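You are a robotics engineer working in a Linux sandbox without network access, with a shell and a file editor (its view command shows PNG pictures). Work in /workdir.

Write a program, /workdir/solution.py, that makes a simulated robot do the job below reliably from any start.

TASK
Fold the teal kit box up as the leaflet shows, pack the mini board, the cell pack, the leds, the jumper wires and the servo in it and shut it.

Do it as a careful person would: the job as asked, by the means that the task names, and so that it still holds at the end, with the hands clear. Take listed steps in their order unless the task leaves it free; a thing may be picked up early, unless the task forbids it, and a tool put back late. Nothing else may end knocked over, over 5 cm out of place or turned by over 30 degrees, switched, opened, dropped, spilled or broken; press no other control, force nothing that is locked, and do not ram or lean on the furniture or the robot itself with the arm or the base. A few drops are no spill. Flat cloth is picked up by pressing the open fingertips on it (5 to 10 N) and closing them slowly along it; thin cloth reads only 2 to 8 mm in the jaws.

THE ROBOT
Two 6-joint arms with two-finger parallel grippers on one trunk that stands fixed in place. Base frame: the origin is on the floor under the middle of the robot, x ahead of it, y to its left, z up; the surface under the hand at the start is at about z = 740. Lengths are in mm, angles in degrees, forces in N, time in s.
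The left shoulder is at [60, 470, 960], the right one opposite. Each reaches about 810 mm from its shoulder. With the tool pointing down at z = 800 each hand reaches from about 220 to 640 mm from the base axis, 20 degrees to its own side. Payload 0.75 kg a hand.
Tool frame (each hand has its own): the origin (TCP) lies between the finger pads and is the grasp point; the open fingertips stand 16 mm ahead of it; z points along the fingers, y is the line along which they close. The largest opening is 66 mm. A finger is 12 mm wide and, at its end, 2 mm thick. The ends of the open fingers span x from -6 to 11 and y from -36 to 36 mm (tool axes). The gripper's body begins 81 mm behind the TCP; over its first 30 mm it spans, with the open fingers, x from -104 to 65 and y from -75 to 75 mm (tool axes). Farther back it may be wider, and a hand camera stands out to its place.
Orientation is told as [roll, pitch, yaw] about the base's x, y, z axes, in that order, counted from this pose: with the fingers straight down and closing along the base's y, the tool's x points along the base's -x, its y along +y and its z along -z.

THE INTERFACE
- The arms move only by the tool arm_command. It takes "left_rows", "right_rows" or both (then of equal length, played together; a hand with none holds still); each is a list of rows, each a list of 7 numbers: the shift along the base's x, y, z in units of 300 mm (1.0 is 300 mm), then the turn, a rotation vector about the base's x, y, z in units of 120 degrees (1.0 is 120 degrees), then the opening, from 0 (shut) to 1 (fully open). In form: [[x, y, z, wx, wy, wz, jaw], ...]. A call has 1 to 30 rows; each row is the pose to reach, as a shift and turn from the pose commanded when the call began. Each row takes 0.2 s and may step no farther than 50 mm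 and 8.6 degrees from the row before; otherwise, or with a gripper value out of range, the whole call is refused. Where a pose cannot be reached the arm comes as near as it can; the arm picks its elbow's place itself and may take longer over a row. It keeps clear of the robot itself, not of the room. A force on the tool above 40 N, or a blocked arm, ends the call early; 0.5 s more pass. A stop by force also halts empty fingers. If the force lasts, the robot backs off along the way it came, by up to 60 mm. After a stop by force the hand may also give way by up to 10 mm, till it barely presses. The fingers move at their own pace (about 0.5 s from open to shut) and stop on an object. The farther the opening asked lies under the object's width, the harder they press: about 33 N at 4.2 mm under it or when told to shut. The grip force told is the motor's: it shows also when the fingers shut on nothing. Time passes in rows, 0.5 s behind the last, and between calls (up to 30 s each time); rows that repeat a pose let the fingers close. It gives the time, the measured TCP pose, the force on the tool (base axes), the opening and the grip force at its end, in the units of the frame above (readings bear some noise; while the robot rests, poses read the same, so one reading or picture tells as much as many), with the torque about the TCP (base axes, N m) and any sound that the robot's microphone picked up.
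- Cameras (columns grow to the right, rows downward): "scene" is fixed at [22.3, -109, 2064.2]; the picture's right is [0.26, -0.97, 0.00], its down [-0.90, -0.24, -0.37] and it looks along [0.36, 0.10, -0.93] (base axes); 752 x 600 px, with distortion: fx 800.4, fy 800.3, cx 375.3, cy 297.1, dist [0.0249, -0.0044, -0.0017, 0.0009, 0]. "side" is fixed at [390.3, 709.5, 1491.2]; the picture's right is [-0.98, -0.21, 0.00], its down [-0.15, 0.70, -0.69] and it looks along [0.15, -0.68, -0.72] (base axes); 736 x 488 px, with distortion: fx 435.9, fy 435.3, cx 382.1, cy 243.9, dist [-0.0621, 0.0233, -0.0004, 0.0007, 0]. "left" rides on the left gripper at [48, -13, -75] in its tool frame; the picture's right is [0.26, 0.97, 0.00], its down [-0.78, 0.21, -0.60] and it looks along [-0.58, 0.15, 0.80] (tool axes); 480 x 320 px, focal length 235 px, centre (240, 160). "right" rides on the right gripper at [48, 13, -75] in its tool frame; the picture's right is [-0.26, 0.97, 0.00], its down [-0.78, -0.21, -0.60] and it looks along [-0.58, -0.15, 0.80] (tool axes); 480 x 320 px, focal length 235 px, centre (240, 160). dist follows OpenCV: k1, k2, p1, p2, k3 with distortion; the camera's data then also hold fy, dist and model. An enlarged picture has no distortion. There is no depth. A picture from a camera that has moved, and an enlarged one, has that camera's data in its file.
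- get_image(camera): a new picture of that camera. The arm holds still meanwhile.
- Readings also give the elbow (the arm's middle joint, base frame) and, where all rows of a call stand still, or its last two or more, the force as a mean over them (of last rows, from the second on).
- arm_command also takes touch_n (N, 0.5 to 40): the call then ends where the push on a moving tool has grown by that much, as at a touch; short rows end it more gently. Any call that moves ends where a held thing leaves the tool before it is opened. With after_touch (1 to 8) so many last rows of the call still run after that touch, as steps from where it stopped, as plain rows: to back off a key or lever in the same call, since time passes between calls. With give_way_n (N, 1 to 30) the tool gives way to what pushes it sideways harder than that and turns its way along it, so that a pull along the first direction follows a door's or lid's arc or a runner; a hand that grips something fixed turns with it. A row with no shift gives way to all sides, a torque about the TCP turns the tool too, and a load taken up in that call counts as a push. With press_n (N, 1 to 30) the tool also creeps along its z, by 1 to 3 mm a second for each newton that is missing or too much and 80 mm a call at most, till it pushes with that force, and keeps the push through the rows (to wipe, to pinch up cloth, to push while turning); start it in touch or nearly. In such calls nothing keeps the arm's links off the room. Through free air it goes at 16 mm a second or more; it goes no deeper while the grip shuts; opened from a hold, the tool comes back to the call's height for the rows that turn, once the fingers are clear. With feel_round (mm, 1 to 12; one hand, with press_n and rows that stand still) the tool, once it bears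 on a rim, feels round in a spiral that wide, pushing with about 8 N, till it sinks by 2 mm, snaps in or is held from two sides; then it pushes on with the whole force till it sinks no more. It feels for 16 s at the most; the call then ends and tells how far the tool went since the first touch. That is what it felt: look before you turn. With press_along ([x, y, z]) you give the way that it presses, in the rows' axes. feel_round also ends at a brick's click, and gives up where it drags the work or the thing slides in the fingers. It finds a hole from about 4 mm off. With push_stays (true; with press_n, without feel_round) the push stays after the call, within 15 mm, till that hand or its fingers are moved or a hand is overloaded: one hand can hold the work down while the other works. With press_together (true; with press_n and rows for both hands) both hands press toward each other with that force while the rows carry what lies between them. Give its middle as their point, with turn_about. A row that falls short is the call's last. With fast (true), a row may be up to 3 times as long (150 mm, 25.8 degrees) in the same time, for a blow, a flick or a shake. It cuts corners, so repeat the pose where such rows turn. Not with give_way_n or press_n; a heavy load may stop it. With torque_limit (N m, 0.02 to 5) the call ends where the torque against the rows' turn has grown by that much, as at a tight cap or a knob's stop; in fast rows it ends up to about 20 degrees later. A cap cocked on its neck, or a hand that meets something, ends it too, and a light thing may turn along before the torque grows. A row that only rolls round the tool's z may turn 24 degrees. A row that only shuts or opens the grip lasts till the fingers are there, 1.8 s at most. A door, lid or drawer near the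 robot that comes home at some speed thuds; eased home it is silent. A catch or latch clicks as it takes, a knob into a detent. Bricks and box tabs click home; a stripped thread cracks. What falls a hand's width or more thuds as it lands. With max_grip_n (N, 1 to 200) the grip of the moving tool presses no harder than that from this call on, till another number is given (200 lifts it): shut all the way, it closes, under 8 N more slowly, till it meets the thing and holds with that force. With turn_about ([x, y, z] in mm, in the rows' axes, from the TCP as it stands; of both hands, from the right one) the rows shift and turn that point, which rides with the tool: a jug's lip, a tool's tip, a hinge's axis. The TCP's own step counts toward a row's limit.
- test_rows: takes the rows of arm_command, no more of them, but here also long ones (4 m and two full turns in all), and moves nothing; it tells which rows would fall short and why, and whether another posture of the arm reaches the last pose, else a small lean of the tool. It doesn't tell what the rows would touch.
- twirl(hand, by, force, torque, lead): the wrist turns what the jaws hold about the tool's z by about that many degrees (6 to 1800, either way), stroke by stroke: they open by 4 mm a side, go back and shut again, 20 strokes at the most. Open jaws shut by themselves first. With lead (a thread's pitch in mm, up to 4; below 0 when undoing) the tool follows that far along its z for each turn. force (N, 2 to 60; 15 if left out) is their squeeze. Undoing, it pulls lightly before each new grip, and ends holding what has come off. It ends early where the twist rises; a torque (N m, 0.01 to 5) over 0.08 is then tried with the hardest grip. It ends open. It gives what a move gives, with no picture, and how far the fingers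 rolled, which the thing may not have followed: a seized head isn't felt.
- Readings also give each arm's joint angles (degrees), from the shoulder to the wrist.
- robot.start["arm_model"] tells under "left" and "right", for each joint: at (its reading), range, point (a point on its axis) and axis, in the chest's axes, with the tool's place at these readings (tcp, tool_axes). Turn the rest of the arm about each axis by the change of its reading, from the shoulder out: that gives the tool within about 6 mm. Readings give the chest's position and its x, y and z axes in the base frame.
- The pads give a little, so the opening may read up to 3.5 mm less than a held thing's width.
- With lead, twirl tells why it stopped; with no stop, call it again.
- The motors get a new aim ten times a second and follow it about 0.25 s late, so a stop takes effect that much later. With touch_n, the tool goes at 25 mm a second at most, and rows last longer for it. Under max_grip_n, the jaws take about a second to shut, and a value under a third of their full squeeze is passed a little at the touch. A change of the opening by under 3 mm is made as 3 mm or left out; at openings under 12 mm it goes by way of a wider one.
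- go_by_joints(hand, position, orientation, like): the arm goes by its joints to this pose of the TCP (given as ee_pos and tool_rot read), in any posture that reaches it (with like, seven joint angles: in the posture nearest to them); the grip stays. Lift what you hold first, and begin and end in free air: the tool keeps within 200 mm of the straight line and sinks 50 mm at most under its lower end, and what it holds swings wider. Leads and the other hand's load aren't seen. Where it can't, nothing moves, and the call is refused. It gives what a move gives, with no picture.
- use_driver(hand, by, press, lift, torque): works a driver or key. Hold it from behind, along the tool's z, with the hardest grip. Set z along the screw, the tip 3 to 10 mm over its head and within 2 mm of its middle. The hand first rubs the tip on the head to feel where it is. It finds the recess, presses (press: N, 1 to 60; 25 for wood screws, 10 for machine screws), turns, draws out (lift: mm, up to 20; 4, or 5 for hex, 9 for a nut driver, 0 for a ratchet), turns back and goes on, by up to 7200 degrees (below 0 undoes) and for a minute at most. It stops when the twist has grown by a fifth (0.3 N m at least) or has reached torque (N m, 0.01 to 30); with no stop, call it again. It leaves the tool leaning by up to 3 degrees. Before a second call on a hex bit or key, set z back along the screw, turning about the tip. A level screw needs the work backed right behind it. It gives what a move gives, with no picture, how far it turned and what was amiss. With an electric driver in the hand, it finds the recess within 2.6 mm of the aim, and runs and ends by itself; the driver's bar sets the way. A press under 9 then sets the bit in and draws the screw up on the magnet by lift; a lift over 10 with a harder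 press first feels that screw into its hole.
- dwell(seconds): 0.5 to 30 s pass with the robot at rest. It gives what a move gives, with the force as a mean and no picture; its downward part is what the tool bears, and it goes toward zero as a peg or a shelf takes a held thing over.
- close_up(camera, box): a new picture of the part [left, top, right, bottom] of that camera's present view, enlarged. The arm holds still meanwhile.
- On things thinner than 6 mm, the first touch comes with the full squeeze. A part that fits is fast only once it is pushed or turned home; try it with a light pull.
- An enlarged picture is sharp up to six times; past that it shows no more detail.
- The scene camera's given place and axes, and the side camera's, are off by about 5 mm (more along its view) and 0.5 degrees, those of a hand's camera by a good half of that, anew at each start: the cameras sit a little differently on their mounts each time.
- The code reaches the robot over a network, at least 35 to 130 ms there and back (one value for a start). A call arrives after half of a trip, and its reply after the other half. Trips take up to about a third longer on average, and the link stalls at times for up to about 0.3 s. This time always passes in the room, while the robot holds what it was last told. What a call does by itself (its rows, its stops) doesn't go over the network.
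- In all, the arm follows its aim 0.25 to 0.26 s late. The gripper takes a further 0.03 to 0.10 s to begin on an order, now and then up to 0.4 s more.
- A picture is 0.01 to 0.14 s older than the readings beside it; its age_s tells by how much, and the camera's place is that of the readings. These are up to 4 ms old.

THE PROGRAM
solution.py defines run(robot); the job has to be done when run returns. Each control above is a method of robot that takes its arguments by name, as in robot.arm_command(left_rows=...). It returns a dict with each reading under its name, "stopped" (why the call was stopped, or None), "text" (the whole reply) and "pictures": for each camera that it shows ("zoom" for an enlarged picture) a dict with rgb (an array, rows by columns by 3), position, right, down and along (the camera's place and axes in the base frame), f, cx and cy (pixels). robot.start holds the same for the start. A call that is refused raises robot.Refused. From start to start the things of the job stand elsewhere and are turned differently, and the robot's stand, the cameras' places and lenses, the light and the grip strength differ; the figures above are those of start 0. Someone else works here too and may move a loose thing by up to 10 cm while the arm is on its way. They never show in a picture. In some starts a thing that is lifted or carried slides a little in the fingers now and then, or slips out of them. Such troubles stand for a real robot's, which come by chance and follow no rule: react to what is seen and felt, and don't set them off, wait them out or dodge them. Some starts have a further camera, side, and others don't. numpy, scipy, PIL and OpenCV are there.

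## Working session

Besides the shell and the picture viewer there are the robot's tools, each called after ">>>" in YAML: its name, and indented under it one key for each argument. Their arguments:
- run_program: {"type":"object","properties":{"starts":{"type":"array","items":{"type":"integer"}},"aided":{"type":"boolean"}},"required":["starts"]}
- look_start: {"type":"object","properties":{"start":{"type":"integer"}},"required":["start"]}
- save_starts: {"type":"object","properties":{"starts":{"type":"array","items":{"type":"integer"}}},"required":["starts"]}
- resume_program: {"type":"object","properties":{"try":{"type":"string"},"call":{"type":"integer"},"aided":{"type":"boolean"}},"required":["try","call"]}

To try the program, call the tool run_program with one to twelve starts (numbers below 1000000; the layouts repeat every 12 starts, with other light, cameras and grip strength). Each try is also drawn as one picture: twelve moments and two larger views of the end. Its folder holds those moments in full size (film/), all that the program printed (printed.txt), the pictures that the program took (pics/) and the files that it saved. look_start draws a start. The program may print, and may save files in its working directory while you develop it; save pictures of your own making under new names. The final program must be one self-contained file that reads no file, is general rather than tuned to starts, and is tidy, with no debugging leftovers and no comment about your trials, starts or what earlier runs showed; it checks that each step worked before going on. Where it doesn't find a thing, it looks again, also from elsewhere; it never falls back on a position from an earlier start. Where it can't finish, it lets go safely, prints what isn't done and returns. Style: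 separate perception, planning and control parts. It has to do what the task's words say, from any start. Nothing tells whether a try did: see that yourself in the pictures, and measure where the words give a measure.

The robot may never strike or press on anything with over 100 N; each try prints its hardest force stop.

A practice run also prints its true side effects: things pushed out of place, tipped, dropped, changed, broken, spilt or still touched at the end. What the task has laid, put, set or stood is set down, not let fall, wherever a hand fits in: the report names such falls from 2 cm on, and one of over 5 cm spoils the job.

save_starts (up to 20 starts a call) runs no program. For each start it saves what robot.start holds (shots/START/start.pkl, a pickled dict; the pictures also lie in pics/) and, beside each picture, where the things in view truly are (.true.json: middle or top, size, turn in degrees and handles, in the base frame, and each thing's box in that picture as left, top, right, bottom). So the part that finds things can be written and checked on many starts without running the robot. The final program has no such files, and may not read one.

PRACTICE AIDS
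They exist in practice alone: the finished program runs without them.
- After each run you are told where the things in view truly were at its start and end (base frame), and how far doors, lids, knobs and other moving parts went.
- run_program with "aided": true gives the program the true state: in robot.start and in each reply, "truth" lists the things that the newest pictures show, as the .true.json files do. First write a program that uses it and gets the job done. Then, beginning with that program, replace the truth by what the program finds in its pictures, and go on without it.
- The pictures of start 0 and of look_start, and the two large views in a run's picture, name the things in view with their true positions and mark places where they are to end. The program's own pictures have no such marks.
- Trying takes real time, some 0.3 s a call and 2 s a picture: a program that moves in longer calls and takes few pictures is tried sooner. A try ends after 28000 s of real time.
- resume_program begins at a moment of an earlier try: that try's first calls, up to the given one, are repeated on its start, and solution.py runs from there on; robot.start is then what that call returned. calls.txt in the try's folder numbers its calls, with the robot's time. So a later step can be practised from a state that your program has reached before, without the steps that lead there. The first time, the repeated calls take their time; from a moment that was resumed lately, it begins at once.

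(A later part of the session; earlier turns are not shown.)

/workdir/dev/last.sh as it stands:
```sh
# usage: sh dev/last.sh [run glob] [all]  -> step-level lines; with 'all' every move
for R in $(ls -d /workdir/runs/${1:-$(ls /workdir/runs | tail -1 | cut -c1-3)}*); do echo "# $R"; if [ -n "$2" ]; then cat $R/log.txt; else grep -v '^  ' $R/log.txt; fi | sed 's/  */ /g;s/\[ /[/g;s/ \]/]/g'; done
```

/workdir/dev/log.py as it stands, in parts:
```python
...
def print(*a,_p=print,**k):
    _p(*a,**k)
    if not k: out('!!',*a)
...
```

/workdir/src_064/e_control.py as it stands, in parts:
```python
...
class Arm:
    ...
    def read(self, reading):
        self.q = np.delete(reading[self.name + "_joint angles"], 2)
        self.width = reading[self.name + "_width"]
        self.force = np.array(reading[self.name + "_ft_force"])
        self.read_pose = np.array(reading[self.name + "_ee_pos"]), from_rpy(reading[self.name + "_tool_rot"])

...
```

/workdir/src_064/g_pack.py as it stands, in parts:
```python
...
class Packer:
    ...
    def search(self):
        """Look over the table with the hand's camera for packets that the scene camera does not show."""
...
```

View /tmp/a.png

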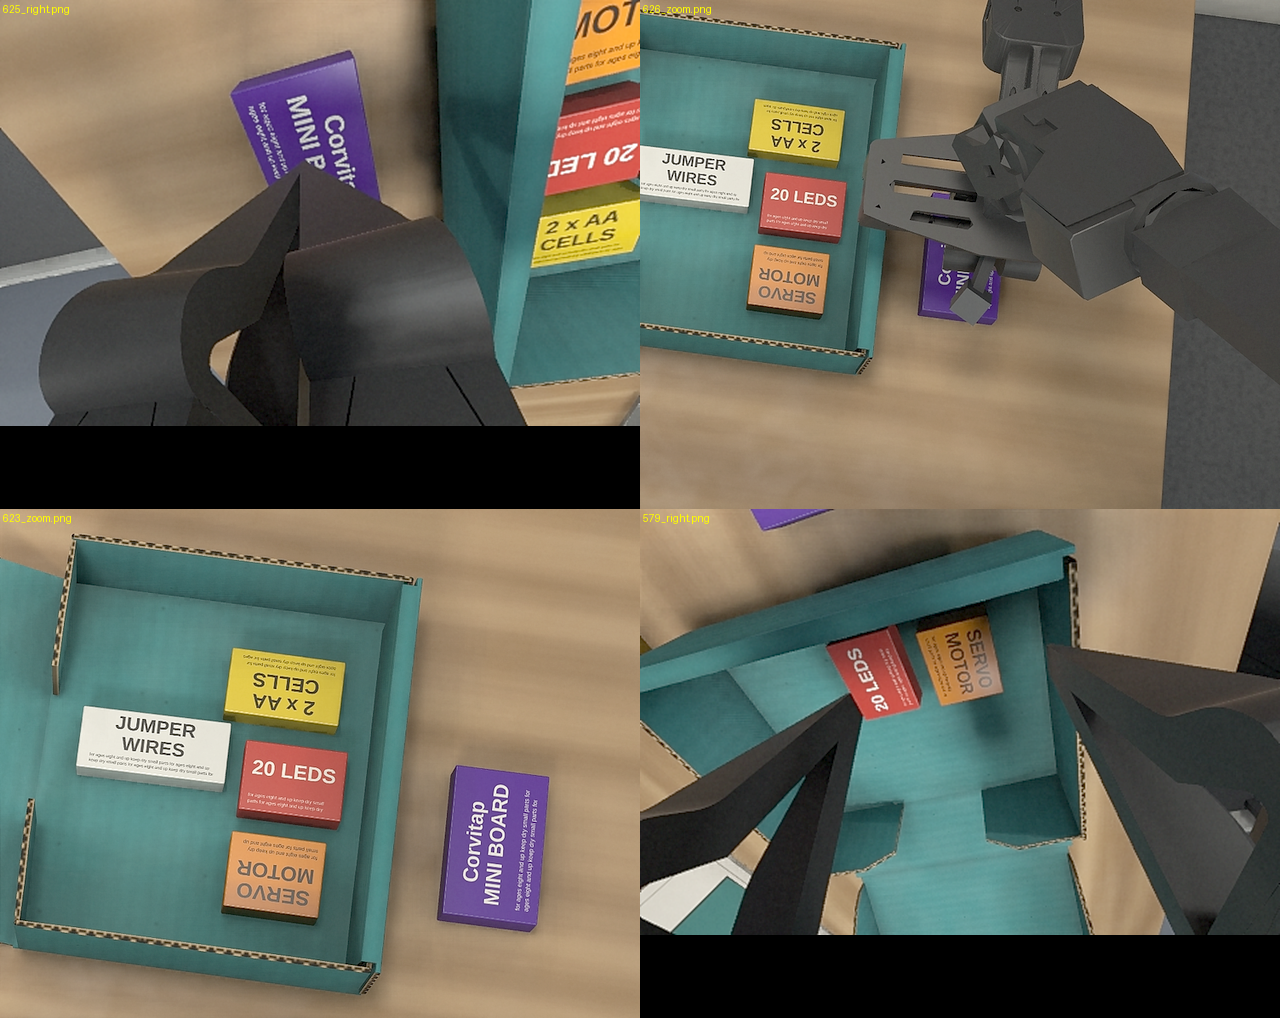

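```bash
cd /workdir && cat src/d_plan.py; sh dev/last.sh 064_start301 | head -40 | cut -c1-150
```

```text
# ======================================================================== planning

# Where the box has to lie for each part of the work, so that both arms reach it: x, y, turn.
TRAY_STATIONS = {"near wall": (425, 15, 0), "far wall": (385, 12, 3), "front": (385, 10, 1)}
LID_STATIONS = {"near wing": (395, -135, 0), "lid": (395, -135, 0)}
# Where a finger takes up a flap that may lie by the table's edge: u, v.
FOOTHOLDS = {"near wall": (-149.5, -58), "near wing": (-136.8, 218)}
# The closing direction, in the box's frame, that turns each hand's camera away from the work.
ACROSS = {"left": 0, "right": 180}
# What the wings and the tuck leave free of the box's floor: u from, u to, v from, v to.
FLOOR_ROOM = np.array([-83, 83, -65, 76.5])
# The platform that carries the arms, with the room that the robot keeps from it.
PLATFORM_FRONT, PLATFORM_TOP = 203.0, 878.0


def lean(frame, u, v, closing):
    """Tool axes with the hand leaning so many degrees toward +u and +v, closing along an azimuth."""
    return tool_axes(-frame.dir(np.tan(np.radians(u)), np.tan(np.radians(v)), 1),
                     frame.dir(cos(closing), sin(closing), 0))


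def low_corner(R):
    """How far the lowest corner of a fingertip lies under its middle."""
    return 5 * abs(R[2, 0]) + 2 * abs(R[2, 1])


def least_lean(arm, axes, points, start=0, spare=10):
    """The first of axes(start), axes(start + 2), ... with which the arm reaches all the points."""
    for angle in range(start, 60, 2):
        if all(arm.can_reach(p, axes(angle), spare) for p in points):
            return axes(angle)
    raise Trouble(f"the {arm.name} hand cannot reach {np.round(points[0])}")


def plan_press(arm, box, spot, tilt, height):
    """How to come down on a spot (u, v, z) of the box: as tilt says, else nearer, leaning more or rolled a little.

    Gives the spot and the tool's axes.
    """
    to_u, to_v, closing = tilt
    changes = itertools.product((0, 10, 20, 30), range(0, 30, 2), (0, -10, 10, -20, 20))
    for nearer, more, roll in sorted(changes, key=lambda c: c[0] + 2 * c[1] + abs(c[2])):
        R, (u, v, z) = lean(box, to_u, to_v + np.copysign(more, to_v), closing + roll), spot - nearer * X
        over, close, on = arm.nearest(box.at(u, v, height), R), box.at(u, v, z + 20), box.at(u, v, z)
        if arm.can_reach(close, R, 10) and arm.follow([Aim(over, R, 0, 0), Aim(close), Aim(on)]) is not None:
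            return np.array([u, v, z]), R
    raise Trouble(f"the {arm.name} hand cannot reach {np.round(box.at(spot))}")


@functools.cache
def hand_shape(jaw):
    """Points on the outside of the fingers and of the gripper's body, in tool axes from the fingertips."""
    points = []
    for back in np.arange(0, 91, 6.0):
        wide = min(back / 62, 1)
        points += itertools.product(np.linspace(-5 - 17 * wide, 5 + 22 * wide, 5),
                                    np.array([-1, 1]) * (jaw / 2 + 2 + min(0.4 * back, 23)), [-back])
    for x0, x1, y, back in ((-20, 20, 73, 90), (40, 60, 22, 82), (-112, -20, 25, 105)):
        points += itertools.product(np.arange(x0, x1 + 1, 10), np.arange(-y, y + 1, 10), [-back, -back - 30])
    return np.array(points)


def can_work_at(arm, tip, R, spare=8.0):
    """Whether the arm reaches a pose at which its hand is also clear of the robot's own platform."""
    if not arm.can_reach(tip, R, spare):
        return False
    p, R = arm.model.chain.forward(arm.model.joints(tip, R)[0])
    x, _, z = (p + TIP * R[:, 2] + hand_shape(OPENING) @ R.T).T
    return ((x > PLATFORM_FRONT) | (z > PLATFORM_TOP)).all()


def height_map(table, box, packets):
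    """How high things stand on each cell of the table."""
    grid = np.where(table.tall, 250, np.where(table.other, 20, 0)).astype(np.float32)
    for points in [*box.hulls().values(), *(p.points() for p in packets)]:
        grid = np.maximum(grid, Plan.covered([points]) * (points[:, 2].max() - TABLE))
    return grid


def is_clear(heights, tip, R, jaw):
    """Whether the hand touches nothing at this pose and on its way there from behind."""
    points = tip + hand_shape(jaw) @ R.T
    points = np.vstack([points - back * R[:, 2] for back in (0, 20, 40)])
    return (points[:, 2] - TABLE - Plan.read(heights, points)).min() > 0.5


def swept(box, path):
    """The cells that the box passes over on its way through these frames."""
    frames = [a.toward(b, share) for a, b in zip(path, path[1:]) for share in np.linspace(0, 1, 12)]
    return Plan.covered(h for frame in frames for h in box.put(frame).hulls().values())


def has_foothold(table, frame, station):
    """Whether the finger that takes up the flap comes down well on the table or well off it."""
    if station not in FOOTHOLDS:
        return True
    edge = frame.at(*FOOTHOLDS[station], 0)
    return Plan.read(table.inside, edge) > 18 or Plan.read(table.outside, edge) > 6


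def plan_stations(table, box, offset):
    """The stations, shifted as far as the table's edge and other things on the table require."""
    def place(stations, right):
        placed = {}
        for name, (x, y, yaw) in stations.items():
            x -= right / 2 * (name == "far wall")       # so that the left hand still reaches across
            frames = [Frame(*(offset + [x + dx, y - right]), yaw) for dx in sorted(range(-8, 31, 2), key=abs)]
            placed[name] = max(frames, key=lambda f: all(has_foothold(table, f.moved(d, 0), name) for d in (-5, 5)))
        return placed

    room = Plan.distance(table.other)
    options = [place(TRAY_STATIONS, right) for right in range(0, 53, 4)]
    return max(options, key=lambda s: min(room[swept(box, list(s.values()))].min(), 11)) | place(LID_STATIONS, 0)


def plan_drag(table, box, goal):
    """Frames through which to drag the box to a goal: at once, or first back from things beside the lid."""
    crowding = np.maximum(0, 12 - Plan.distance(table.other)) ** 2
    paths = [[goal]] + [[box.moved(0, -back), goal] for back in (20, 40, 60, 80)]
    paths += [[Frame(box.origin[0], goal.origin[1], box.yaw), goal]]
    costs = [crowding[swept(box, [box] + path)].sum() + 20 * n for n, path in enumerate(paths)]
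    return paths[int(np.argmin(costs))]


def work_zone(box, path, stations, station):
    """The cells that the box and the fingers will need on a path to a station, and from there on."""
    def patch(frame, u, v0, v1):
        return frame.at(np.array(list(itertools.product((-u, u), (v0, v1), [0]))))

    patches = [patch(stations[name], 98, -88, 300) for name in LID_STATIONS]
    if station in TRAY_STATIONS:
        path = path + [stations["far wall"], stations["front"]]
        patches += [patch(stations["front"], 200, -150, 300), patch(stations["front"], 25, -235, 0)]
    return Plan.distance(swept(box, [box, *path]) | Plan.covered(patches)) < 12


class Grasp:
    """How to take a packet: the tool's axes, the fingertips' place, the width between them and the opening."""

    def __init__(self, tip, R, width, jaw):
        self.tip, self.R, self.width, self.jaw = tip, R, width, jaw

    def carried(self, start, goal, level):
        """The same grasp once the packet has gone from one frame to another, at a height over the table."""
        return Grasp(goal.at(start.local(self.tip)) + level * Z, goal.R @ start.R.T @ self.R, self.width,
                     self.width + 7)


def grasps(arm, packet, heights, level=0.0):
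    """The grasps that the arm reaches and has room for, the most upright first."""
    found = []
    for axis, flip in itertools.product((1, 0), (1, -1)):
        closing, width = flip * packet.R[:, axis], packet.size[axis]
        for tilt in sorted(range(-60, 61, 6), key=abs) if width < 56 else []:
            R = turn(closing * tilt) @ tool_axes(-Z, closing)
            tip = packet.origin + (level + max(5, packet.size[2] - 14) + low_corner(R)) * Z + 4 * R[:, 2] * [1, 1, 0]
            if can_work_at(arm, tip, R) and can_work_at(arm, tip + 30 * Z, R):
                jaws = [j for j in (min(OPENING, width + 24), width + 12) if is_clear(heights, tip, R, j)]
                if jaws:
                    cost = abs(tilt) + 9 * (axis == 0) + 5 * (jaws[0] < width + 14)
                    found.append((cost, Grasp(tip, R, width, jaws[0])))
                    break
    return [grasp for _, grasp in sorted(found, key=lambda f: f[0])]


def free_spots(arm, packet, table, heights, zone):
    """Frames on the table outside the zone where the packet has room; the near, roomy and easily reached first."""
    room = np.min([Plan.distance(heights > 0), Plan.distance(zone) + 16 * ~zone, table.inside + 10 * table.top,
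                   Plan.distance(table.tall) - 50], 0)
    places = Plan.POINTS[::2, ::2].reshape(-1, 3)
    reach = np.linalg.norm((places - arm.model.chain.shoulder)[:, :2], axis=1)
    usable = (reach > 290) & (reach < 640) & (places[:, 0] > 285) & (Plan.read(room, places) > 20)
    places, beyond, found = places[usable], np.maximum(reach[usable] - 555, 0), []
    for yaw in (90, 0):
        footprint = packet.put(Frame(0, 0, yaw)).footprint() - TABLE * Z
        least = Plan.read(room, places[:, None] + footprint).min(1)
        cost = np.linalg.norm(places - packet.origin, axis=1) - 10 * np.minimum(least, 24) + 300 * (least < 17)
        found += [(c, Frame(*p[:2], yaw)) for c, p in zip((cost + 20 * beyond)[least > 10], places[least > 10])]
    return [(frame, 0.0) for _, frame in sorted(found, key=lambda f: f[0])[:900:5]]


def slots(box, packet, heights):
    """Places in the box (frame, height): the packet's own slot, else the lowest and nearest with room."""
    slot, found = PACKETS[packet.name].slot, []
    for du, dv in itertools.product(range(-99, 100, 3), range(-75, 76, 3)):
        frame = box.moved(*(slot + [du, dv]), 90)
        if is_stowed(box, packet.put(frame), 3):
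            level = Plan.read(heights, packet.put(frame).footprint(1)).max()
            found.append((level * 20 + np.hypot(du, dv), frame, level))
    return [(frame, level) for _, frame, level in sorted(found, key=lambda f: f[0])[:400]
            if level + packet.size[2] < WALL_TOP - 10]


def is_stowed(box, packet, margin=0.0):
    """Whether the packet lies in the box, clear of where the wings and the tuck come down."""
    u, v, _ = box.local(packet.points()).T
    return ((np.array([u.min(), u.max(), v.min(), v.max()]) - FLOOR_ROOM) * [1, -1, 1, -1] >= margin).all()


def viewing_place(arm, grasp, height):
    """Where the open hand stands over a grasp, so that its camera sees the packet."""
    return arm.nearest(grasp.tip + 14 * grasp.R[:, 0] * [1, 1, 0] + height * grasp.R[:, 2] / grasp.R[2, 2], grasp.R)


def plan_transfer(arm, packet, level, goals, heights):
    """A grasp, the same grasp at a goal, that goal (the first that works) and the place to look from. Else None."""
    takes = grasps(arm, packet, heights, level)
    clearance = 37 + Plan.read(heights, packet.footprint(40)).max().clip(18, WALL_TOP)
    for (frame, goal_level), take, half_turn in itertools.product(goals, takes, (0, 180)):
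        goal = frame.moved(0, 0, half_turn)
        put = take.carried(packet, goal, goal_level - level)
        if (abs(wrap(goal.yaw - packet.yaw)) < 135 and can_work_at(arm, put.tip, put.R)
                and is_clear(heights, put.tip + 2 * Z, put.R, put.jaw - 4)):
            above = viewing_place(arm, take, clearance)
            way = [Aim(above, take.R, 0, 0), Aim(take.tip), *carrying_path(take, put, heights), Aim(put.tip)]
            if arm.follow(way + [Aim(put.tip - 62 * put.R[:, 2])]) is not None:
                return take, put, goal, above
    return None


def plan_slide(arm, packet, level, table, heights):
    """How to slide a packet toward more room and easier reach: the fingertip's place, its step and the tool's axes."""
    room = np.minimum(Plan.distance(heights > CARD + 1), table.inside + 5)
    easy = arm.model.chain.shoulder + [340, 180, 0]

    def worth(step):
        nearer = np.linalg.norm((packet.origin - easy)[:2]) - np.linalg.norm((packet.origin + step - easy)[:2])
        blocked = any(Plan.read(room, packet.footprint(-4) + step * share).min() == 0 for share in (0.5, 1))
        return min(Plan.read(room, packet.footprint() + step).min(), 30) + 0.5 * nearer - 200 * blocked

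    steps = [about_z(a) @ X * length for a in range(0, 360, 20) for length in (25, 60)]
    near_end = min(packet.footprint(-7), key=lambda p: np.linalg.norm(p - easy))
    for step, spot in itertools.product(sorted(steps, key=worth, reverse=True)[:6], (packet.origin, near_end)):
        for tilt, toward, roll in itertools.product(range(0, 61, 10), range(0, 360, 45), (90, -90, 0, 180)):
            R = tool_axes(-Z * cos(tilt) - about_z(toward) @ X * sin(tilt), about_z(toward + roll) @ X)
            top = spot + (level + packet.size[2] + low_corner(R)) * Z
            if (all(can_work_at(arm, p, R) and is_clear(heights, p, R, 0) for p in (top, top + step))
                    and arm.follow([Aim(top - 25 * R[:, 2], R, 0, 0), Aim(top), Aim(top + step)]) is not None):
                return top, step, R
    raise Trouble(f"the {packet.name} is out of reach")


def carrying_path(take, put, heights):
    """Way points from one grasp to above another that keep the packet low, but clear of all on the way."""
    shares = np.linspace(0, 1, 3 + int(np.linalg.norm(put.tip - take.tip) / 30))
    path = [Aim(take.tip, take.R, 0, 0).toward(Aim(put.tip, put.R, 0, 0), share) for share in shares]
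    under = cv2.dilate(np.minimum(heights, WALL_TOP), cv2.getStructuringElement(cv2.MORPH_ELLIPSE, (41, 41)))
    for aim in path:
        aim.tip[2] = TABLE + 22 + Plan.read(under, aim.tip)
    return path
# /workdir/runs/064_start301
cal dz 1.0 10 1036 0.29 [0.6 0.2 -0.1 -1.8 0.4 -0.5 7.3 -1.7 2.8 0.3 0. -0.1 -1. 2.6 1.1 -0.3 -0.2 -0. -0.1 0.1] 3
cal dz -4.2 10 1354 0.27 [0.8 0.4 -0.8 -3.1 1. 2.3 7.4 0.4 2.8 -0.6 -0.2 0.2 4.3 3.8 -1. -0.3 -0.2 0. 0.1 0.] 3
stations [(432, 14), (392, 11), (392, 9), (402, -136), (402, -136)] cam [-0. -0.1 11.5] off [4.6 -2.4 -0.6] found 5 edge [np.float64(200.0), np.float6
== 70 put the mini board aside (sim 78 real 60)
== 85 put the cell pack aside (sim 102 real 79)
== 100 move the box for the near wall (sim 124 real 92)
== 121 fold the near wall (sim 151 real 111)
150 look [434.2 11.4] 1.1 q0.89 err [0.6 0.8 0.7] NW=82 nfe=-35 nbe=-34
== 152 fold the near wall (sim 201 real 137)
169 look [434.8 10.1] 1.1 q0.94 err [0.2 0.5 0.7] NW=86 nfe=-37 nbe=-36
== 171 move the box for the far wall (sim 234 real 153)
== 193 fold the far wall (sim 261 real 173)
227 look [390.1 15.6] 4.2 q0.93 err [0.5 0. 0.7] FAR=87 ffe=-38 fbe=-38
== 229 fold the near back ear (sim 318 real 198)
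245 look [391.7 18.4] 4.3 q0.79 err [0.1 -0.2 0.9] NW=82 FAR=87 nbe=88
== 247 fold the far back ear (sim 353 real 216)
263 look [392.4 19.4] 4.2 q0.78 err [-0.2 0.9 0.8] NW=82 FAR=83 fbe=89
== 265 fold the near front ear (sim 387 real 235)
281 look [394.5 17.] 4.3 q0.90 err [-0.1 0.4 0.9] NW=78 FAR=83 nfe=88
== 283 fold the far front ear (sim 422 real 252)
299 look [395.9 14.8] 4.4 q0.89 err [0.3 0.2 0.9] NW=78 FAR=80 ffe=87
== 301 square the walls (sim 457 real 270)
320 look [395.6 10.6] 3.3 q0.85 err [0. 0. 0.9] NW=87 FAR=88
== 322 crease the wall's top (sim 488 real 286)
340 look [396.1 9.7] 3.4 q0.86 err [0.5 0.1 0.] WT=48 IW=-0
== 342 fold the front wall (sim 523 real 302)
375 look [397.6 6.9] 3.4 q0.93 err [-0. 0.4 -0.] NW=90 FAR=90 FW=91(90) WT=90 IW=90
== 377 move the box for the near wing (sim 582 real 329)
== 388 fold the near wing (sim 599 real 337)
411 look [401.1 -131.8] -0.0 q0.94 err [-0.5 0.6 0.6] nwg=89
== 413 fold the far wing (sim 639 real 355)
436 look [401.9 -130.7] 0.2 q0.94 err [-0.7 0.7 0.8] ffe=85(90) fwg=90
== 438 crease the tuck (sim 678 real 374)
456 look [402.4 -129.7] 0.2 q0.92 err [-0.1 0.7 0.8] ffe=85(90) TK=45
== 458 fold the back wall (sim 714 real 390)
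472 look [403.7 -128.4] 0.2 q0.94 err [0.1 0.1 0.8] ffe=84(90) BW=28(0) LID=0(12)
== 474 pack the leds (sim 748 real 408)
== 493 pack the mini board (sim 773 real 423)
!! scene sees mini board None None None
```

```bash
cd /workdir && for r in 064_start159 064_start309 064_start161; do echo $r; sh dev/last.sh $r all | awk '/== .*fold the front wall/{f=1} f' | grep -E 'WT=|IW=|heard|==' | sed -n '8,40p' | grep -v -E '== .*(pack|wing|tuck|back wall)' | cut -c1-150; done
```

```text
064_start159
 352 fold_front:316 R -0,-60,34 e 1,1,0 F -3,-5,7 w42.8 | WT=98 IW=26 
 354 fold_front:316 R 1,-66,23 e 1,1,0 F -1,-4,6 | nfe=92 ffe=92 IW=53 STOP:stopped in row 2 (right hand): the held thing left the tool;
 356 pinch_inner_wall:332 R 1,-69,21 e 1,-1,1 F -6,-12,4 | WT=97 IW=62 STOP:stopped in row 3 (right hand): the held thing left the tool;
 357 pinch_inner_wall:332 R 1,-70,22 e 1,5,1 F 4,6,-4 w23.0 | nfe=90 ffe=90 IW=66 
 358 pinch_inner_wall:332 R 1,-71,23 e 1,5,2 F 5,3,-4 w20.7 | WT=91 IW=71 
 359 pinch_inner_wall:332 R 1,-71,24 e 1,4,3 F 4,0,-2 w19.4 | WT=88 IW=76 
 360 pinch_inner_wall:332 R 1,-73,24 e 1,2,3 F 5,-1,-1 w16.8 | WT=81 IW=86 
 362 pinch_inner_wall:332 R -0,-71,21 e -0,4,2 F 1,4,4 | WT=86 IW=78 
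 363 pinch_inner_wall:332 R 0,-73,21 e 0,5,2 F 4,7,-3 w16.7 | WT=78 IW=90 
 365 pinch_inner_wall:332 R 4,-73,23 e 4,2,2 F 6,4,-1 w15.1 | NW=88 WT=73 IW=99 
 366 pinch_inner_wall:332 R 4,-76,24 e 4,-0,3 F 6,-0,-0 w8.8 | IW=107 
 368 pinch_inner_wall:332 R 4,-76,24 e 4,-0,3 F 6,-3,-0 w10.2 | WT=74 IW=105 
 369 pinch_inner_wall:332 R 3,-76,24 e 3,2,2 F -1,-7,1 w8.8 | WT=80 IW=101 
 371 pinch_inner_wall:332 R 0,-77,18 e 0,1,-1 F 5,8,-4 w8.7 | heard:click, click
 372 fold_front:319 R -1,-77,83 e -1,-1,-2 F -1,-0,-3 | IW=98 
378 look [383.7 -34.9] 1.0 q0.89 err [-0.1 0.2 0.2] NW=89 FAR=90 FW=90 WT=90(81) IW=60(98)
 382 look [383.6 -34.8] 1.0 q0.90 err [-0.2 0.2 0.2] WT=90(81) IW=90(98)
 383 tow:95 R -2,-80,44 e -2,-2,-0 F -3,-2,11 w8.7 | box(392,-32,1 y1 t0) WT=81 
 389 look [388.1 -136.3] 0.1 q0.91 err [0.3 -0.2 0.3] WT=90(81) IW=90(98)
 393 look [388.2 -136.2] 0.1 q0.98 err [0.4 -0.1 0.3] WT=90(81) IW=90(98)
 396 look [388.3 -136.2] 0.1 q0.98 err [0.5 -0.1 0.3] WT=90(81) IW=90(98)
414 look [388.8 -135.4] -0.1 q0.89 err [-0. -0.3 0.1] WT=90(81) IW=90(98) nwg=89
 419 look [388.8 -135.5] -0.1 q0.89 err [-0. -0.4 0.1] WT=90(81) IW=90(98)
 422 look [388.6 -135.6] -0.1 q0.88 err [-0.2 0.4 0.1] nbe=86(93) WT=90(81) IW=90(98)
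439 look [389.7 -135.2] 0.2 q0.90 err [-0.1 -0.1 0.4] WT=90(81) IW=90(98) fwg=90
 443 look [389.8 -135.1] 0.3 q0.96 err [0. -0.1 0.4] WT=90(81) IW=90(98)
 446 look [389.7 -135.1] 0.2 q0.90 err [-0.1 -0.1 0.4] WT=90(81) IW=90(98)
466 look [390.7 -132.6] 0.3 q0.89 err [-0.1 0.5 0.5] WT=90(81) IW=90(98) TK=49
064_start309
 403 fold_front:316 R 0,-62,34 e 1,-0,-0 F -2,-7,7 | NW=90 nfe=93 WT=98 IW=28 ffe=93 
 405 fold_front:316 R 2,-66,25 e 2,1,2 F -1,-4,8 | nfe=92 IW=50 ffe=92 STOP:stopped in row 2 (right hand): the held thing left the tool;
 407 pinch_inner_wall:332 R 2,-69,23 e 2,-2,3 F -5,-14,5 | IW=59 STOP:stopped in row 3 (right hand): the held thing left the tool;
 408 pinch_inner_wall:332 R 2,-72,24 e 2,3,3 F 4,3,-5 w18.9 | NW=89 nfe=90 WT=82 IW=84 ffe=90 
 409 pinch_inner_wall:332 R 2,-74,25 e 2,1,4 F 3,-0,1 w12.9 | WT=71 IW=102 
 410 pinch_inner_wall:332 R 2,-77,24 e 2,-1,3 F 4,-3,2 w9.2 | IW=108 
 412 pinch_inner_wall:332 R 2,-78,24 e 2,1,2 F -2,-7,2 w8.9 | WT=79 IW=101 
 413 pinch_inner_wall:332 R 0,-76,18 e 0,-1,-1 F 0,1,1 | IW=100 
 414 pinch_inner_wall:332 R -1,-78,17 e -1,0,-2 F 4,8,-1 w8.5 | WT=81 heard:click, click
421 look [388.5 15.4] 1.0 q0.84 err [0.5 1.4 0.] NW=89 FAR=90 FW=91(90) WT=90(81) IW=30(99)
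 425 look [388.4 15.] 1.0 q0.85 err [0.5 1. 0.] WT=90(81) IW=90(99)
 432 look [405.2 -126.8] 0.6 q0.85 err [1.2 1.2 0.6] WT=90(81) IW=90(98)
 436 look [405.4 -126.8] 0.7 q0.97 err [1.4 1.2 0.7] WT=90(81) IW=90(98)
 439 look [405.4 -126.9] 0.6 q0.98 err [1.4 1.1 0.6] WT=90(81) IW=90(98)
457 look [404.9 -126.3] 0.3 q0.87 err [1. 0.7 0.3] WT=90(81) IW=90(98) nwg=89
 462 look [405.1 -126.5] 0.4 q0.89 err [1.2 0.5 0.4] WT=90(81) IW=90(98)
 465 look [405.3 -126.1] 0.4 q0.91 err [1.3 0.9 0.4] nbe=89(94) WT=90(81) IW=90(98)
482 look [405.5 -125.6] 0.5 q0.87 err [0.5 1.4 0.5] WT=90(81) IW=90(98) fwg=92(90)
 487 look [405.7 -125.9] 0.5 q0.96 err [0.7 1. 0.5] WT=90(81) IW=90(98)
 490 look [405.8 -125.8] 0.6 q0.95 err [0.8 1.2 0.6] WT=90(81) IW=90(98)
510 look [406.4 -124.5] 0.5 q0.86 err [1.4 1.4 -0.5] WT=90(81) IW=90(98) TK=48
 514 look [406.3 -124.7] 0.5 q0.85 err [1.3 1.2 -0.5] WT=90(81) IW=90(98)
 517 look [406.9 -123.4] 0.6 q0.85 err [1. 1.5 -0.4] WT=90(81) IW=90(98)
526 look [408.4 -122.3] 0.7 q0.82 err [1.4 1.6 0.7] WT=90(81) IW=90(98) BW=28(-0) LID=-0(12)
 535 look [408.4 -122.4] 0.7 q0.85 err [1.4 1.5 0.7] WT=90(81) IW=90(98) BW=28(-0) LID=-0(12)
 545 look [408.4 -122.3] 0.7 q0.83 err [1.5 1.7 0.7] WT=90(81) IW=90(98) BW=28(-0) LID=-0(12)
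064_start161
 343 fold_front:316 R 1,-63,33 e 2,-1,-1 F -1,-4,5 | WT=98 IW=30 STOP:stopped in row 2 (right hand): the held thing left the tool;
 345 fold_front:316 R 3,-69,23 e 3,-2,-0 F -2,-7,5 | box(390,19,0 y4 t0) IW=56 STOP:stopped in row 2 (right hand): the held thing left the tool;
 347 pinch_inner_wall:332 R 3,-72,20 e 2,-5,0 F 3,2,5 | WT=94 IW=66 STOP:stopped in row 3 (right hand): the held thing left the tool; STOP:stopped in 
 348 pinch_inner_wall:332 R 3,-73,22 e 3,2,1 F 6,3,-4 w21.4 | FW=89 WT=88 IW=77 
 349 pinch_inner_wall:332 R 3,-75,23 e 3,1,2 F 6,1,-3 w17.9 | WT=81 IW=87 
 350 pinch_inner_wall:332 R 3,-75,23 e 3,0,1 F 6,-1,-2 w16.8 | WT=78 IW=91 
 353 pinch_inner_wall:332 R -1,-74,19 e -1,1,0 F 1,1,5 | WT=82 IW=83 
 354 pinch_inner_wall:332 R -1,-76,20 e -1,2,1 F 2,5,-0 w16.8 | WT=77 IW=92 
 356 pinch_inner_wall:332 R 5,-77,23 e 5,-1,2 F 7,4,-0 w14.4 | nfe=91 FW=90 WT=70 IW=103 
 357 pinch_inner_wall:332 R 5,-78,24 e 5,-2,3 F 5,-1,-0 w9.8 | WT=69 IW=110 
 358 pinch_inner_wall:332 R 4,-79,23 e 4,-3,2 F 6,-4,0 w9.4 | WT=71 
 360 pinch_inner_wall:332 R 4,-79,23 e 4,-1,1 F -2,-9,0 w8.6 | WT=77 IW=103 
 361 pinch_inner_wall:332 R -0,-76,18 e -0,-1,-1 F -1,-1,2 | IW=102 
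 362 pinch_inner_wall:332 R 0,-80,17 e 0,-2,-2 F 4,7,-3 w8.6 | WT=79 
 363 fold_front:319 R 2,-79,82 e 2,-3,-3 F 0,-0,-2 | IW=100 
 364 press_wall_top:338 R 0,-78,63 e 0,0,2 F -4,-2,25 | WT=90 IW=90 heard:click, click
371 look [384.1 29.7] 3.6 q0.79 err [0.4 0.4 -0.4] NW=90 FAR=89 FW=91 WT=90 IW=60(89)
== 565 shut the lid (sim 862 real 477)
 582 shut_lid:426 L -1,56,46 e -1,0,-1 F -5,9,3 | nbe=91 BW=89 IW=91 LID=93 fbe=91 TK=87 
```

```bash
cd /workdir && for r in 064_start308 064_start309; do echo $r; sh dev/last.sh $r all | awk '/== .*crease the wall/{f=1} /== .*fold the front wall/{f=0} f' | grep -v -E 'take:|press:|rise|^ *[0-9]+ look.*[0-9]\] *$' | cut -c1-150; done
```

```text
064_start308
== 313 crease the wall's top (sim 459 real 273)
 319 lift_edge:111 R -2,-177,16 e -2,-0,-1 F 2,0,2 | 
 320 lift_edge:112 R -2,-177,9 e -2,-1,3 F -4,-4,14 | 
 321 lift_edge:118 R -1,-172,9 e -1,-3,2 F -6,-10,12 | 
 322 lift_edge:120 L -1,-105,3 e -1,-2,-1 F -2,10,24 R -1,-169,9 e -0,3,0 F -3,-10,4 | 
 323 lift_edge:125 R -14,-138,52 e -13,3,-8 F -8,-11,-1 | 
 324 lift_edge:128 L -2,-105,3 e -2,-2,-1 F 0,1,19 R -0,-175,41 e -0,-1,-3 F 5,4,-2 | 
 325 crease_wall_top:266 R -0,-195,84 e -0,0,-1 F 6,2,-3 | 
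 326 crease_wall_top:267 L -2,-62,55 e -0,-0,-2 F 4,-7,-4 | 
331 look [388.7 12.7] 3.3 q0.86 err [0. 0.2 -0.5] WT=1 IW=1(-1)
== 333 crease the wall's top (sim 493 real 290)
 339 lift_edge:111 R -3,-178,15 e -3,-2,-2 F 1,0,2 | 
 340 lift_edge:112 R -3,-178,9 e -3,-1,3 F -2,-4,16 | 
 341 lift_edge:118 R -1,-171,9 e -1,-2,2 F -7,-10,11 | 
 342 lift_edge:120 L -2,-105,3 e -2,-2,-1 F -4,11,23 R -1,-169,9 e -0,2,-0 F -2,-9,3 | 
 343 lift_edge:125 R -12,-139,54 e -10,2,-5 F -6,-11,-2 | 
 344 lift_edge:128 L -3,-105,3 e -3,-2,-2 F -3,7,22 R -0,-176,42 e -0,-1,-3 F 5,4,-2 | 
 345 crease_wall_top:266 R 1,-196,83 e 1,-1,-2 F 5,2,-3 | 
 346 crease_wall_top:267 L -3,-61,55 e -1,1,-2 F 4,-7,-4 | 
351 look [388.5 12.5] 3.2 q0.85 err [-0.2 0. -0.6] WT=2 IW=0
== 353 move the box for the front (sim 528 real 305)
 363 drag:75 L -1,199,4 e 0,-2,0 F -7,4,12 R -11,-176,6 e 2,-2,1 F 9,2,7 | box(391,12,1 y2 t0) 
 364 drag:80 L 0,199,5 e 1,-4,1 F 0,-5,4 R -13,-176,5 e 4,-4,1 F 9,-0,8 | 
 365 drag:80 L 0,202,5 e 3,-3,1 F 4,-5,1 R -15,-174,5 e 3,-4,1 F 5,-2,9 | box(389,14,1 y1 t0) 
 367 drag:85 L -4,202,94 e 0,0,-1 F -0,1,-4 R -6,-174,93 e -1,0,-3 F -1,-1,-3 | 
== 374 crease the wall's top (sim 553 real 320)
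 380 lift_edge:111 R -2,-178,16 e -2,-1,-2 F 1,-0,3 | 
 381 lift_edge:112 R -2,-178,9 e -2,-1,3 F -4,-5,16 | 
 382 lift_edge:118 R -1,-170,9 e -1,-1,1 F -5,-10,8 | 
 383 lift_edge:120 L -2,-105,3 e -2,-2,-1 F -2,10,24 R -0,-169,9 e 0,1,0 F -3,-11,4 | 
 384 lift_edge:125 R -5,-140,56 e -5,1,-4 F -3,-8,-0 | WT=46 IW=14 
 385 lift_edge:128 L -2,-105,3 e -3,-2,-2 F -0,2,20 R -0,-175,43 e -0,-0,-3 F 4,5,-2 | WT=19 IW=-0 
 386 crease_wall_top:266 R 1,-196,84 e 1,-1,-1 F 5,2,-4 | WT=48 
 387 crease_wall_top:267 L -2,-61,55 e 1,1,-3 F 5,-6,-2 | 
392 look [385.2 10.6] 0.9 q0.90 err [-0.5 0.1 0.1] WT=48 IW=-0
064_start309
== 310 crease the wall's top (sim 445 real 265)
 316 lift_edge:111 R -2,-177,16 e -2,-1,-1 F 1,0,2 | 
 317 lift_edge:112 R -2,-177,8 e -2,-1,1 F -2,-3,15 | 
 318 lift_edge:118 R -1,-174,7 e -1,-5,1 F -9,-15,13 | 
 319 lift_edge:120 L 0,-103,5 e 0,-1,0 F -4,14,25 R -2,-169,8 e -1,5,1 F -3,-10,4 | 
 320 lift_edge:125 R -11,-137,55 e -9,3,-5 F -6,-10,-2 | 
 321 lift_edge:128 L 1,-104,5 e 1,-1,1 F -3,5,23 R -1,-175,42 e -1,-1,-3 F 4,4,-3 | 
 322 crease_wall_top:266 R 0,-196,83 e 0,-1,-2 F 4,3,-4 | 
 323 crease_wall_top:267 L 1,-61,57 e 1,-0,-3 F 5,-7,-4 | 
328 look [391.9 12.7] 0.6 q0.91 err [0.9 0.6 -0.4] WT=-0 IW=-0
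== 330 crease the wall's top (sim 479 real 281)
 336 lift_edge:111 R -2,-178,15 e -2,-2,-2 F 1,0,4 | 
 337 lift_edge:112 R -4,-179,7 e -4,-3,1 F -4,-5,18 | 
 338 lift_edge:118 R -3,-177,7 e -3,-8,2 F -13,-19,18 | 
 339 lift_edge:120 L -0,-104,6 e -0,-1,1 F -4,13,26 R -5,-169,9 e -2,9,1 F -2,-6,2 | 
 340 lift_edge:125 R -12,-138,55 e -7,3,-4 F -4,-8,-2 | 
 341 lift_edge:128 L -0,-104,5 e 0,-1,1 F -2,4,23 R -1,-176,44 e -1,-2,-2 F 4,3,-2 | 
 342 crease_wall_top:266 R 0,-197,82 e 0,-2,-3 F 5,1,-4 | 
 343 crease_wall_top:267 L 1,-60,57 e 1,0,-3 F 5,-8,-3 | 
348 look [392.1 12.4] 0.5 q0.92 err [0.1 0.4 0.5] WT=-1 IW=-0
== 350 move the box for the front (sim 513 real 295)
 360 drag:75 L -10,206,5 e 0,0,1 F 7,-4,8 R -8,-170,4 e -0,-1,0 F 4,-2,8 | box(382,13,1 y1 t0) 
 362 drag:85 L -6,203,93 e -2,0,-2 F -1,1,-3 R -5,-172,93 e -2,2,-1 F 0,1,-4 | box(380,14,1 y1 t0) 
== 369 crease the wall's top (sim 536 real 308)
 375 lift_edge:111 R -1,-177,15 e -1,-1,-2 F 1,0,2 | 
 376 lift_edge:112 R -2,-178,8 e -2,-2,2 F -2,-4,18 | 
 377 lift_edge:118 R -1,-176,8 e -1,-7,2 F -9,-15,13 | 
 378 lift_edge:120 L 0,-104,5 e 0,-1,1 F -6,15,25 R -1,-169,8 e -0,7,0 F -2,-8,1 | 
 379 lift_edge:125 R -2,-146,55 e -1,-5,-4 F -3,-12,5 | WT=37 IW=15 
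 380 lift_edge:128 L 1,-103,5 e 1,-0,0 F -3,6,23 R -1,-175,42 e -1,-1,-3 F 5,4,-3 | WT=14 IW=-1 
 381 crease_wall_top:266 R -1,-196,84 e -1,-1,-1 F 3,2,-2 | WT=47 IW=1 
 382 crease_wall_top:267 L 1,-60,58 e 1,1,-3 F 5,-6,-3 | 
387 look [385.9 16.3] 0.9 q0.88 err [-0.1 0.3 -0.1] WT=48 IW=0
```

```bash
cd /workdir && cat > dev/lifts.py <<'E'
import glob,re,sys,collections
step=sys.argv[1];tot=collections.Counter()
for f in sorted(glob.glob('/workdir/runs/*/log.txt')):
    r=f.split('/')[3]
    if r<sys.argv[2]: continue
    t=re.sub(r' +',' ',open(f).read())
    for k,blk in enumerate(b for b in t.split('\n== ') if step in b.split('\n')[0] and 'move' not in b.split('\n')[0]):
        L=[l for l in blk.split('\n') if 'lift_edge' in l]
        for i in range(0,len(L)-5,6):
            if len(L)%6: break
            ok=bool(re.search(r'(WT|NW|FAR|wg|TK)=[2-9]\d',L[i+4]));tot[ok]+=1
            g=lambda l:re.findall(r'[LR] ([-\d,]+ e [-\d,]+ F [-\d,]+)',l)
            h=-1 if len(sys.argv)<5 else 0
            if not ok or len(sys.argv)>3 and sys.argv[3]=='all': print(r[:3],r[9:],k,i//6,'OK ' if ok else 'BAD',g(L[i+1])[0].split(' e ')[0].split(',')[2],g(L[i+1])[0].split(',')[-1],'|',g(L[i+2])[0],'|',g(L[i+3])[h],'|',g(L[i+4])[0].split(' e ')[1],L[i+4].split('|')[1][:30])
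print(tot)
E
python3 dev/lifts.py "wall's top" 052 all
```

```text
052 144 0 0 OK  8 17 | -1,-171,9 e -1,-2,2 F -7,-12,12 | -1,-170,9 e -0,1,0 F -5,-12,3 | 0,-6,-3 F -1,-12,6  WT=38 IW=15 
052 145 0 0 OK  8 17 | -1,-170,8 e -1,-1,1 F -7,-11,11 | -1,-170,8 e -0,1,-0 F -5,-13,2 | 1,-9,-6 F -3,-13,6  IW=26 WT=25 
052 146 0 0 OK  8 15 | -1,-171,8 e -1,-2,1 F -5,-9,7 | -1,-168,8 e 0,2,0 F -4,-11,3 | 0,-7,-5 F -4,-12,4  WT=36 IW=15 
052 147 0 0 OK  8 20 | -1,-174,9 e -1,-5,2 F -9,-14,15 | -1,-169,9 e -1,5,0 F -2,-9,2 | 0,-2,-0 F -2,-9,4  WT=42 IW=15 
052 148 0 0 OK  9 16 | -3,-172,9 e -3,-2,2 F -10,-13,13 | -3,-171,10 e 0,1,0 F -3,-12,5 | 1,-7,-3 F -3,-12,6  IW=15 WT=36 
052 149 0 0 OK  9 16 | -2,-172,9 e -2,-3,1 F -8,-14,14 | -2,-170,9 e 1,3,1 F -2,-11,6 | -0,-5,-2 F -3,-12,7  WT=38 IW=16 
052 150 0 0 OK  8 16 | -5,-173,9 e -5,-4,2 F -15,-17,20 | -5,-171,9 e 0,2,1 F -5,-10,5 | -0,-5,-3 F -3,-12,5  WT=39 IW=15 
052 151 0 0 OK  10 18 | -1,-172,9 e -1,-3,1 F -4,-7,4 | -1,-170,10 e 0,3,0 F -2,-10,4 | -0,-3,-1 F -5,-12,7  WT=41 IW=15 
052 152 0 0 OK  9 16 | -1,-171,9 e -1,-1,2 F -3,-6,2 | -0,-167,10 e 0,3,1 F -4,-9,2 | -0,-6,-3 F -5,-12,7  IW=15 WT=38 
052 153 0 0 OK  8 18 | -1,-170,9 e -1,-1,2 F -6,-10,10 | -1,-169,9 e -0,1,-0 F -2,-10,2 | -0,-4,-1 F -4,-12,6  IW=15 WT=40 
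052 154 0 0 OK  7 14 | -2,-170,8 e -2,-1,2 F -6,-8,8 | -1,-170,8 e 1,0,0 F -3,-11,2 | -0,-4,-2 F -3,-13,7  WT=39 IW=15 
052 155 0 0 OK  9 18 | -3,-175,9 e -3,-6,2 F -12,-17,16 | -2,-172,9 e 1,4,0 F -3,-10,1 | 0,-7,-4 F -2,-12,5  WT=36 IW=15 
056 156 0 0 OK  8 16 | -2,-170,8 e -2,-1,2 F -7,-9,12 | -1,-169,8 e 0,1,0 F -3,-12,3 | -1,-5,-3 F -4,-12,6  WT=39 IW=15 
056 157 0 0 OK  8 15 | -1,-170,9 e -1,-1,2 F -6,-10,11 | -1,-168,9 e -0,2,0 F -1,-11,2 | 1,-7,-4 F -4,-13,6  WT=37 IW=15 
056 160 0 0 OK  10 20 | -3,-178,8 e -3,-9,0 F -13,-18,19 | -6,-169,9 e -3,8,1 F -2,-8,2 | 0,-5,-3 F -4,-12,6  WT=38 IW=15 
056 161 0 0 OK  9 16 | -1,-174,8 e -1,-4,1 F -9,-12,14 | -1,-171,9 e 0,3,0 F -1,-11,4 | 0,-7,-4 F -3,-13,6  WT=36 IW=15 
056 162 0 0 OK  8 18 | -3,-171,8 e -3,-2,2 F -10,-12,14 | -3,-171,8 e -0,-0,-0 F -5,-14,5 | 1,-10,-7 F -3,-13,5  WT=32 IW=15 
056 163 0 0 OK  9 14 | -2,-172,8 e -2,-3,1 F -8,-11,10 | -1,-172,9 e 1,0,0 F -4,-14,5 | 0,-5,-3 F -4,-12,5  WT=38 IW=15 
056 164 0 0 OK  8 11 | -3,-171,8 e -3,-2,1 F -7,-11,8 | -2,-170,8 e 0,1,0 F -4,-13,2 | 0,-7,-4 F -2,-12,5  WT=36 IW=15 
056 167 0 0 OK  8 14 | -0,-170,9 e -0,-1,2 F -7,-11,11 | -0,-170,9 e 0,0,-0 F -5,-13,4 | -1,-8,-5 F -4,-13,7  WT=36 IW=15 
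056 201 0 0 OK  8 15 | -1,-173,7 e -1,-3,1 F -6,-10,11 | -1,-168,8 e -1,5,1 F -3,-10,2 | 0,-7,-5 F -1,-12,5  IW=15 WT=36 
064 158 0 0 OK  8 17 | -1,-170,7 e -1,-1,1 F -7,-11,11 | -1,-170,7 e 0,0,-0 F -5,-13,5 | -0,-5,-2 F -3,-11,6  WT=39 IW=15 
064 159 0 0 OK  8 15 | -1,-172,8 e -1,-3,1 F -7,-11,14 | -1,-168,8 e 0,4,1 F -3,-9,3 | -1,-2,-0 F -0,-9,4  WT=42 IW=15 
064 161 0 0 OK  8 16 | 0,-174,9 e 0,-4,2 F -8,-11,7 | -1,-170,8 e -1,4,-1 F -2,-11,2 | 1,-6,-2 F -2,-11,5  WT=37 IW=15 
064 166 0 0 OK  8 13 | -1,-169,8 e -1,-0,2 F -6,-10,8 | -1,-169,8 e -0,0,-1 F -5,-12,5 | 0,-6,-3 F -3,-11,5  WT=37 IW=15 
064 300 0 0 OK  8 17 | -0,-172,9 e -0,-3,2 F -8,-12,14 | -0,-169,9 e -0,3,0 F -3,-10,2 | -0,-3,-1 F -4,-12,6  WT=41 IW=15 
064 301 0 0 OK  7 13 | -1,-173,7 e -1,-4,1 F -9,-13,13 | -1,-170,8 e 0,3,1 F -4,-11,5 | -1,-6,-4 F -2,-11,5  WT=37 IW=15 
064 304 0 0 OK  8 16 | -2,-171,9 e -2,-2,2 F -8,-13,13 | -2,-169,8 e -0,2,-0 F -1,-10,2 | 0,-4,-1 F -3,-12,6  WT=40 IW=15 
064 305 0 0 OK  9 19 | -2,-169,10 e -2,-0,2 F -6,-10,9 | -1,-169,10 e 1,0,0 F -4,-13,2 | -1,-5,-3 F -3,-13,6  WT=36 IW=18 
064 307 0 0 OK  9 19 | -1,-174,9 e -1,-5,2 F -6,-10,6 | -1,-171,9 e -0,4,-0 F -1,-9,2 | -0,-3,-2 F -2,-11,5  WT=39 IW=15 
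064 308 0 0 BAD 9 14 | -1,-172,9 e -1,-3,2 F -6,-10,12 | -1,-169,9 e -0,3,0 F -3,-10,4 | -13,3,-8 F -8,-11,-1  
064 308 1 0 BAD 9 16 | -1,-171,9 e -1,-2,2 F -7,-10,11 | -1,-169,9 e -0,2,-0 F -2,-9,3 | -10,2,-5 F -6,-11,-2  
064 308 2 0 OK  9 16 | -1,-170,9 e -1,-1,1 F -5,-10,8 | -0,-169,9 e 0,1,0 F -3,-11,4 | -5,1,-4 F -3,-8,-0  WT=46 IW=14 
064 309 0 0 BAD 8 15 | -1,-174,7 e -1,-5,1 F -9,-15,13 | -2,-169,8 e -1,5,1 F -3,-10,4 | -9,3,-5 F -6,-10,-2  
064 309 1 0 BAD 7 18 | -3,-177,7 e -3,-8,2 F -13,-19,18 | -5,-169,9 e -2,9,1 F -2,-6,2 | -7,3,-4 F -4,-8,-2  
064 309 2 0 OK  8 18 | -1,-176,8 e -1,-7,2 F -9,-15,13 | -1,-169,8 e -0,7,0 F -2,-8,1 | -1,-5,-4 F -3,-12,5  WT=37 IW=15 
064 311 0 0 OK  7 14 | -3,-171,7 e -3,-2,2 F -10,-12,13 | -3,-171,7 e 0,0,-0 F -5,-12,5 | 1,-7,-4 F -3,-10,3  WT=36 IW=15 
Counter({True: 33, False: 4})
```

```bash
cd /workdir && echo near wall; python3 dev/lifts.py "near wall" 052 bad; echo far wall;  python3 dev/lifts.py "far wall" 052 bad L; echo nwing; python3 dev/lifts.py "near wing" 052 bad L; echo fwing; python3 dev/lifts.py "far wing" 052 bad L; echo tuck; python3 dev/lifts.py "the tuck" 052 bad L;  for s in "near wall:" "far wall:L" "near wing:L" "far wing:L" "the tuck:L"; do python3 dev/lifts.py "${s%:*}" 064 all ${s#*:} | sed 's/.*| //; s/ F.*//' | tr '\n' ' '; echo; done
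```

```text
near wall
Counter({True: 17})
far wall
Counter({True: 28})
nwing
Counter({True: 22})
fwing
Counter({True: 26})
tuck
Counter({True: 23})
-0,-1,0 -1,-0,-1 -2,-0,-1 -2,1,-1 -1,-0,-1 -1,1,-1 2,0,4 Counter({True: 7}) 
0,0,-1 2,1,-2 1,-0,-1 1,1,-2 0,0,-1 3,2,-4 1,1,-1 1,0,-0 2,1,-2 2,0,-2 Counter({True: 10}) 
-1,-0,-0 -1,-0,-0 -1,-0,1 -2,-0,-2 -2,-1,-1 -2,-0,-2 -1,1,-1 -2,-0,-1 -1,-1,-1 -1,-1,-1 Counter({True: 10}) 
1,1,-1 2,0,-2 1,1,-1 2,3,-1 1,0,-0 2,1,-1 2,1,-1 1,1,-1 2,-0,-3 1,0,0 Counter({True: 10}) 
-0,-3,3 -1,-3,2 0,-1,1 1,-1,1 -0,-3,3 -0,-2,2 1,-1,2 1,-1,2 Counter({True: 8}) 
```

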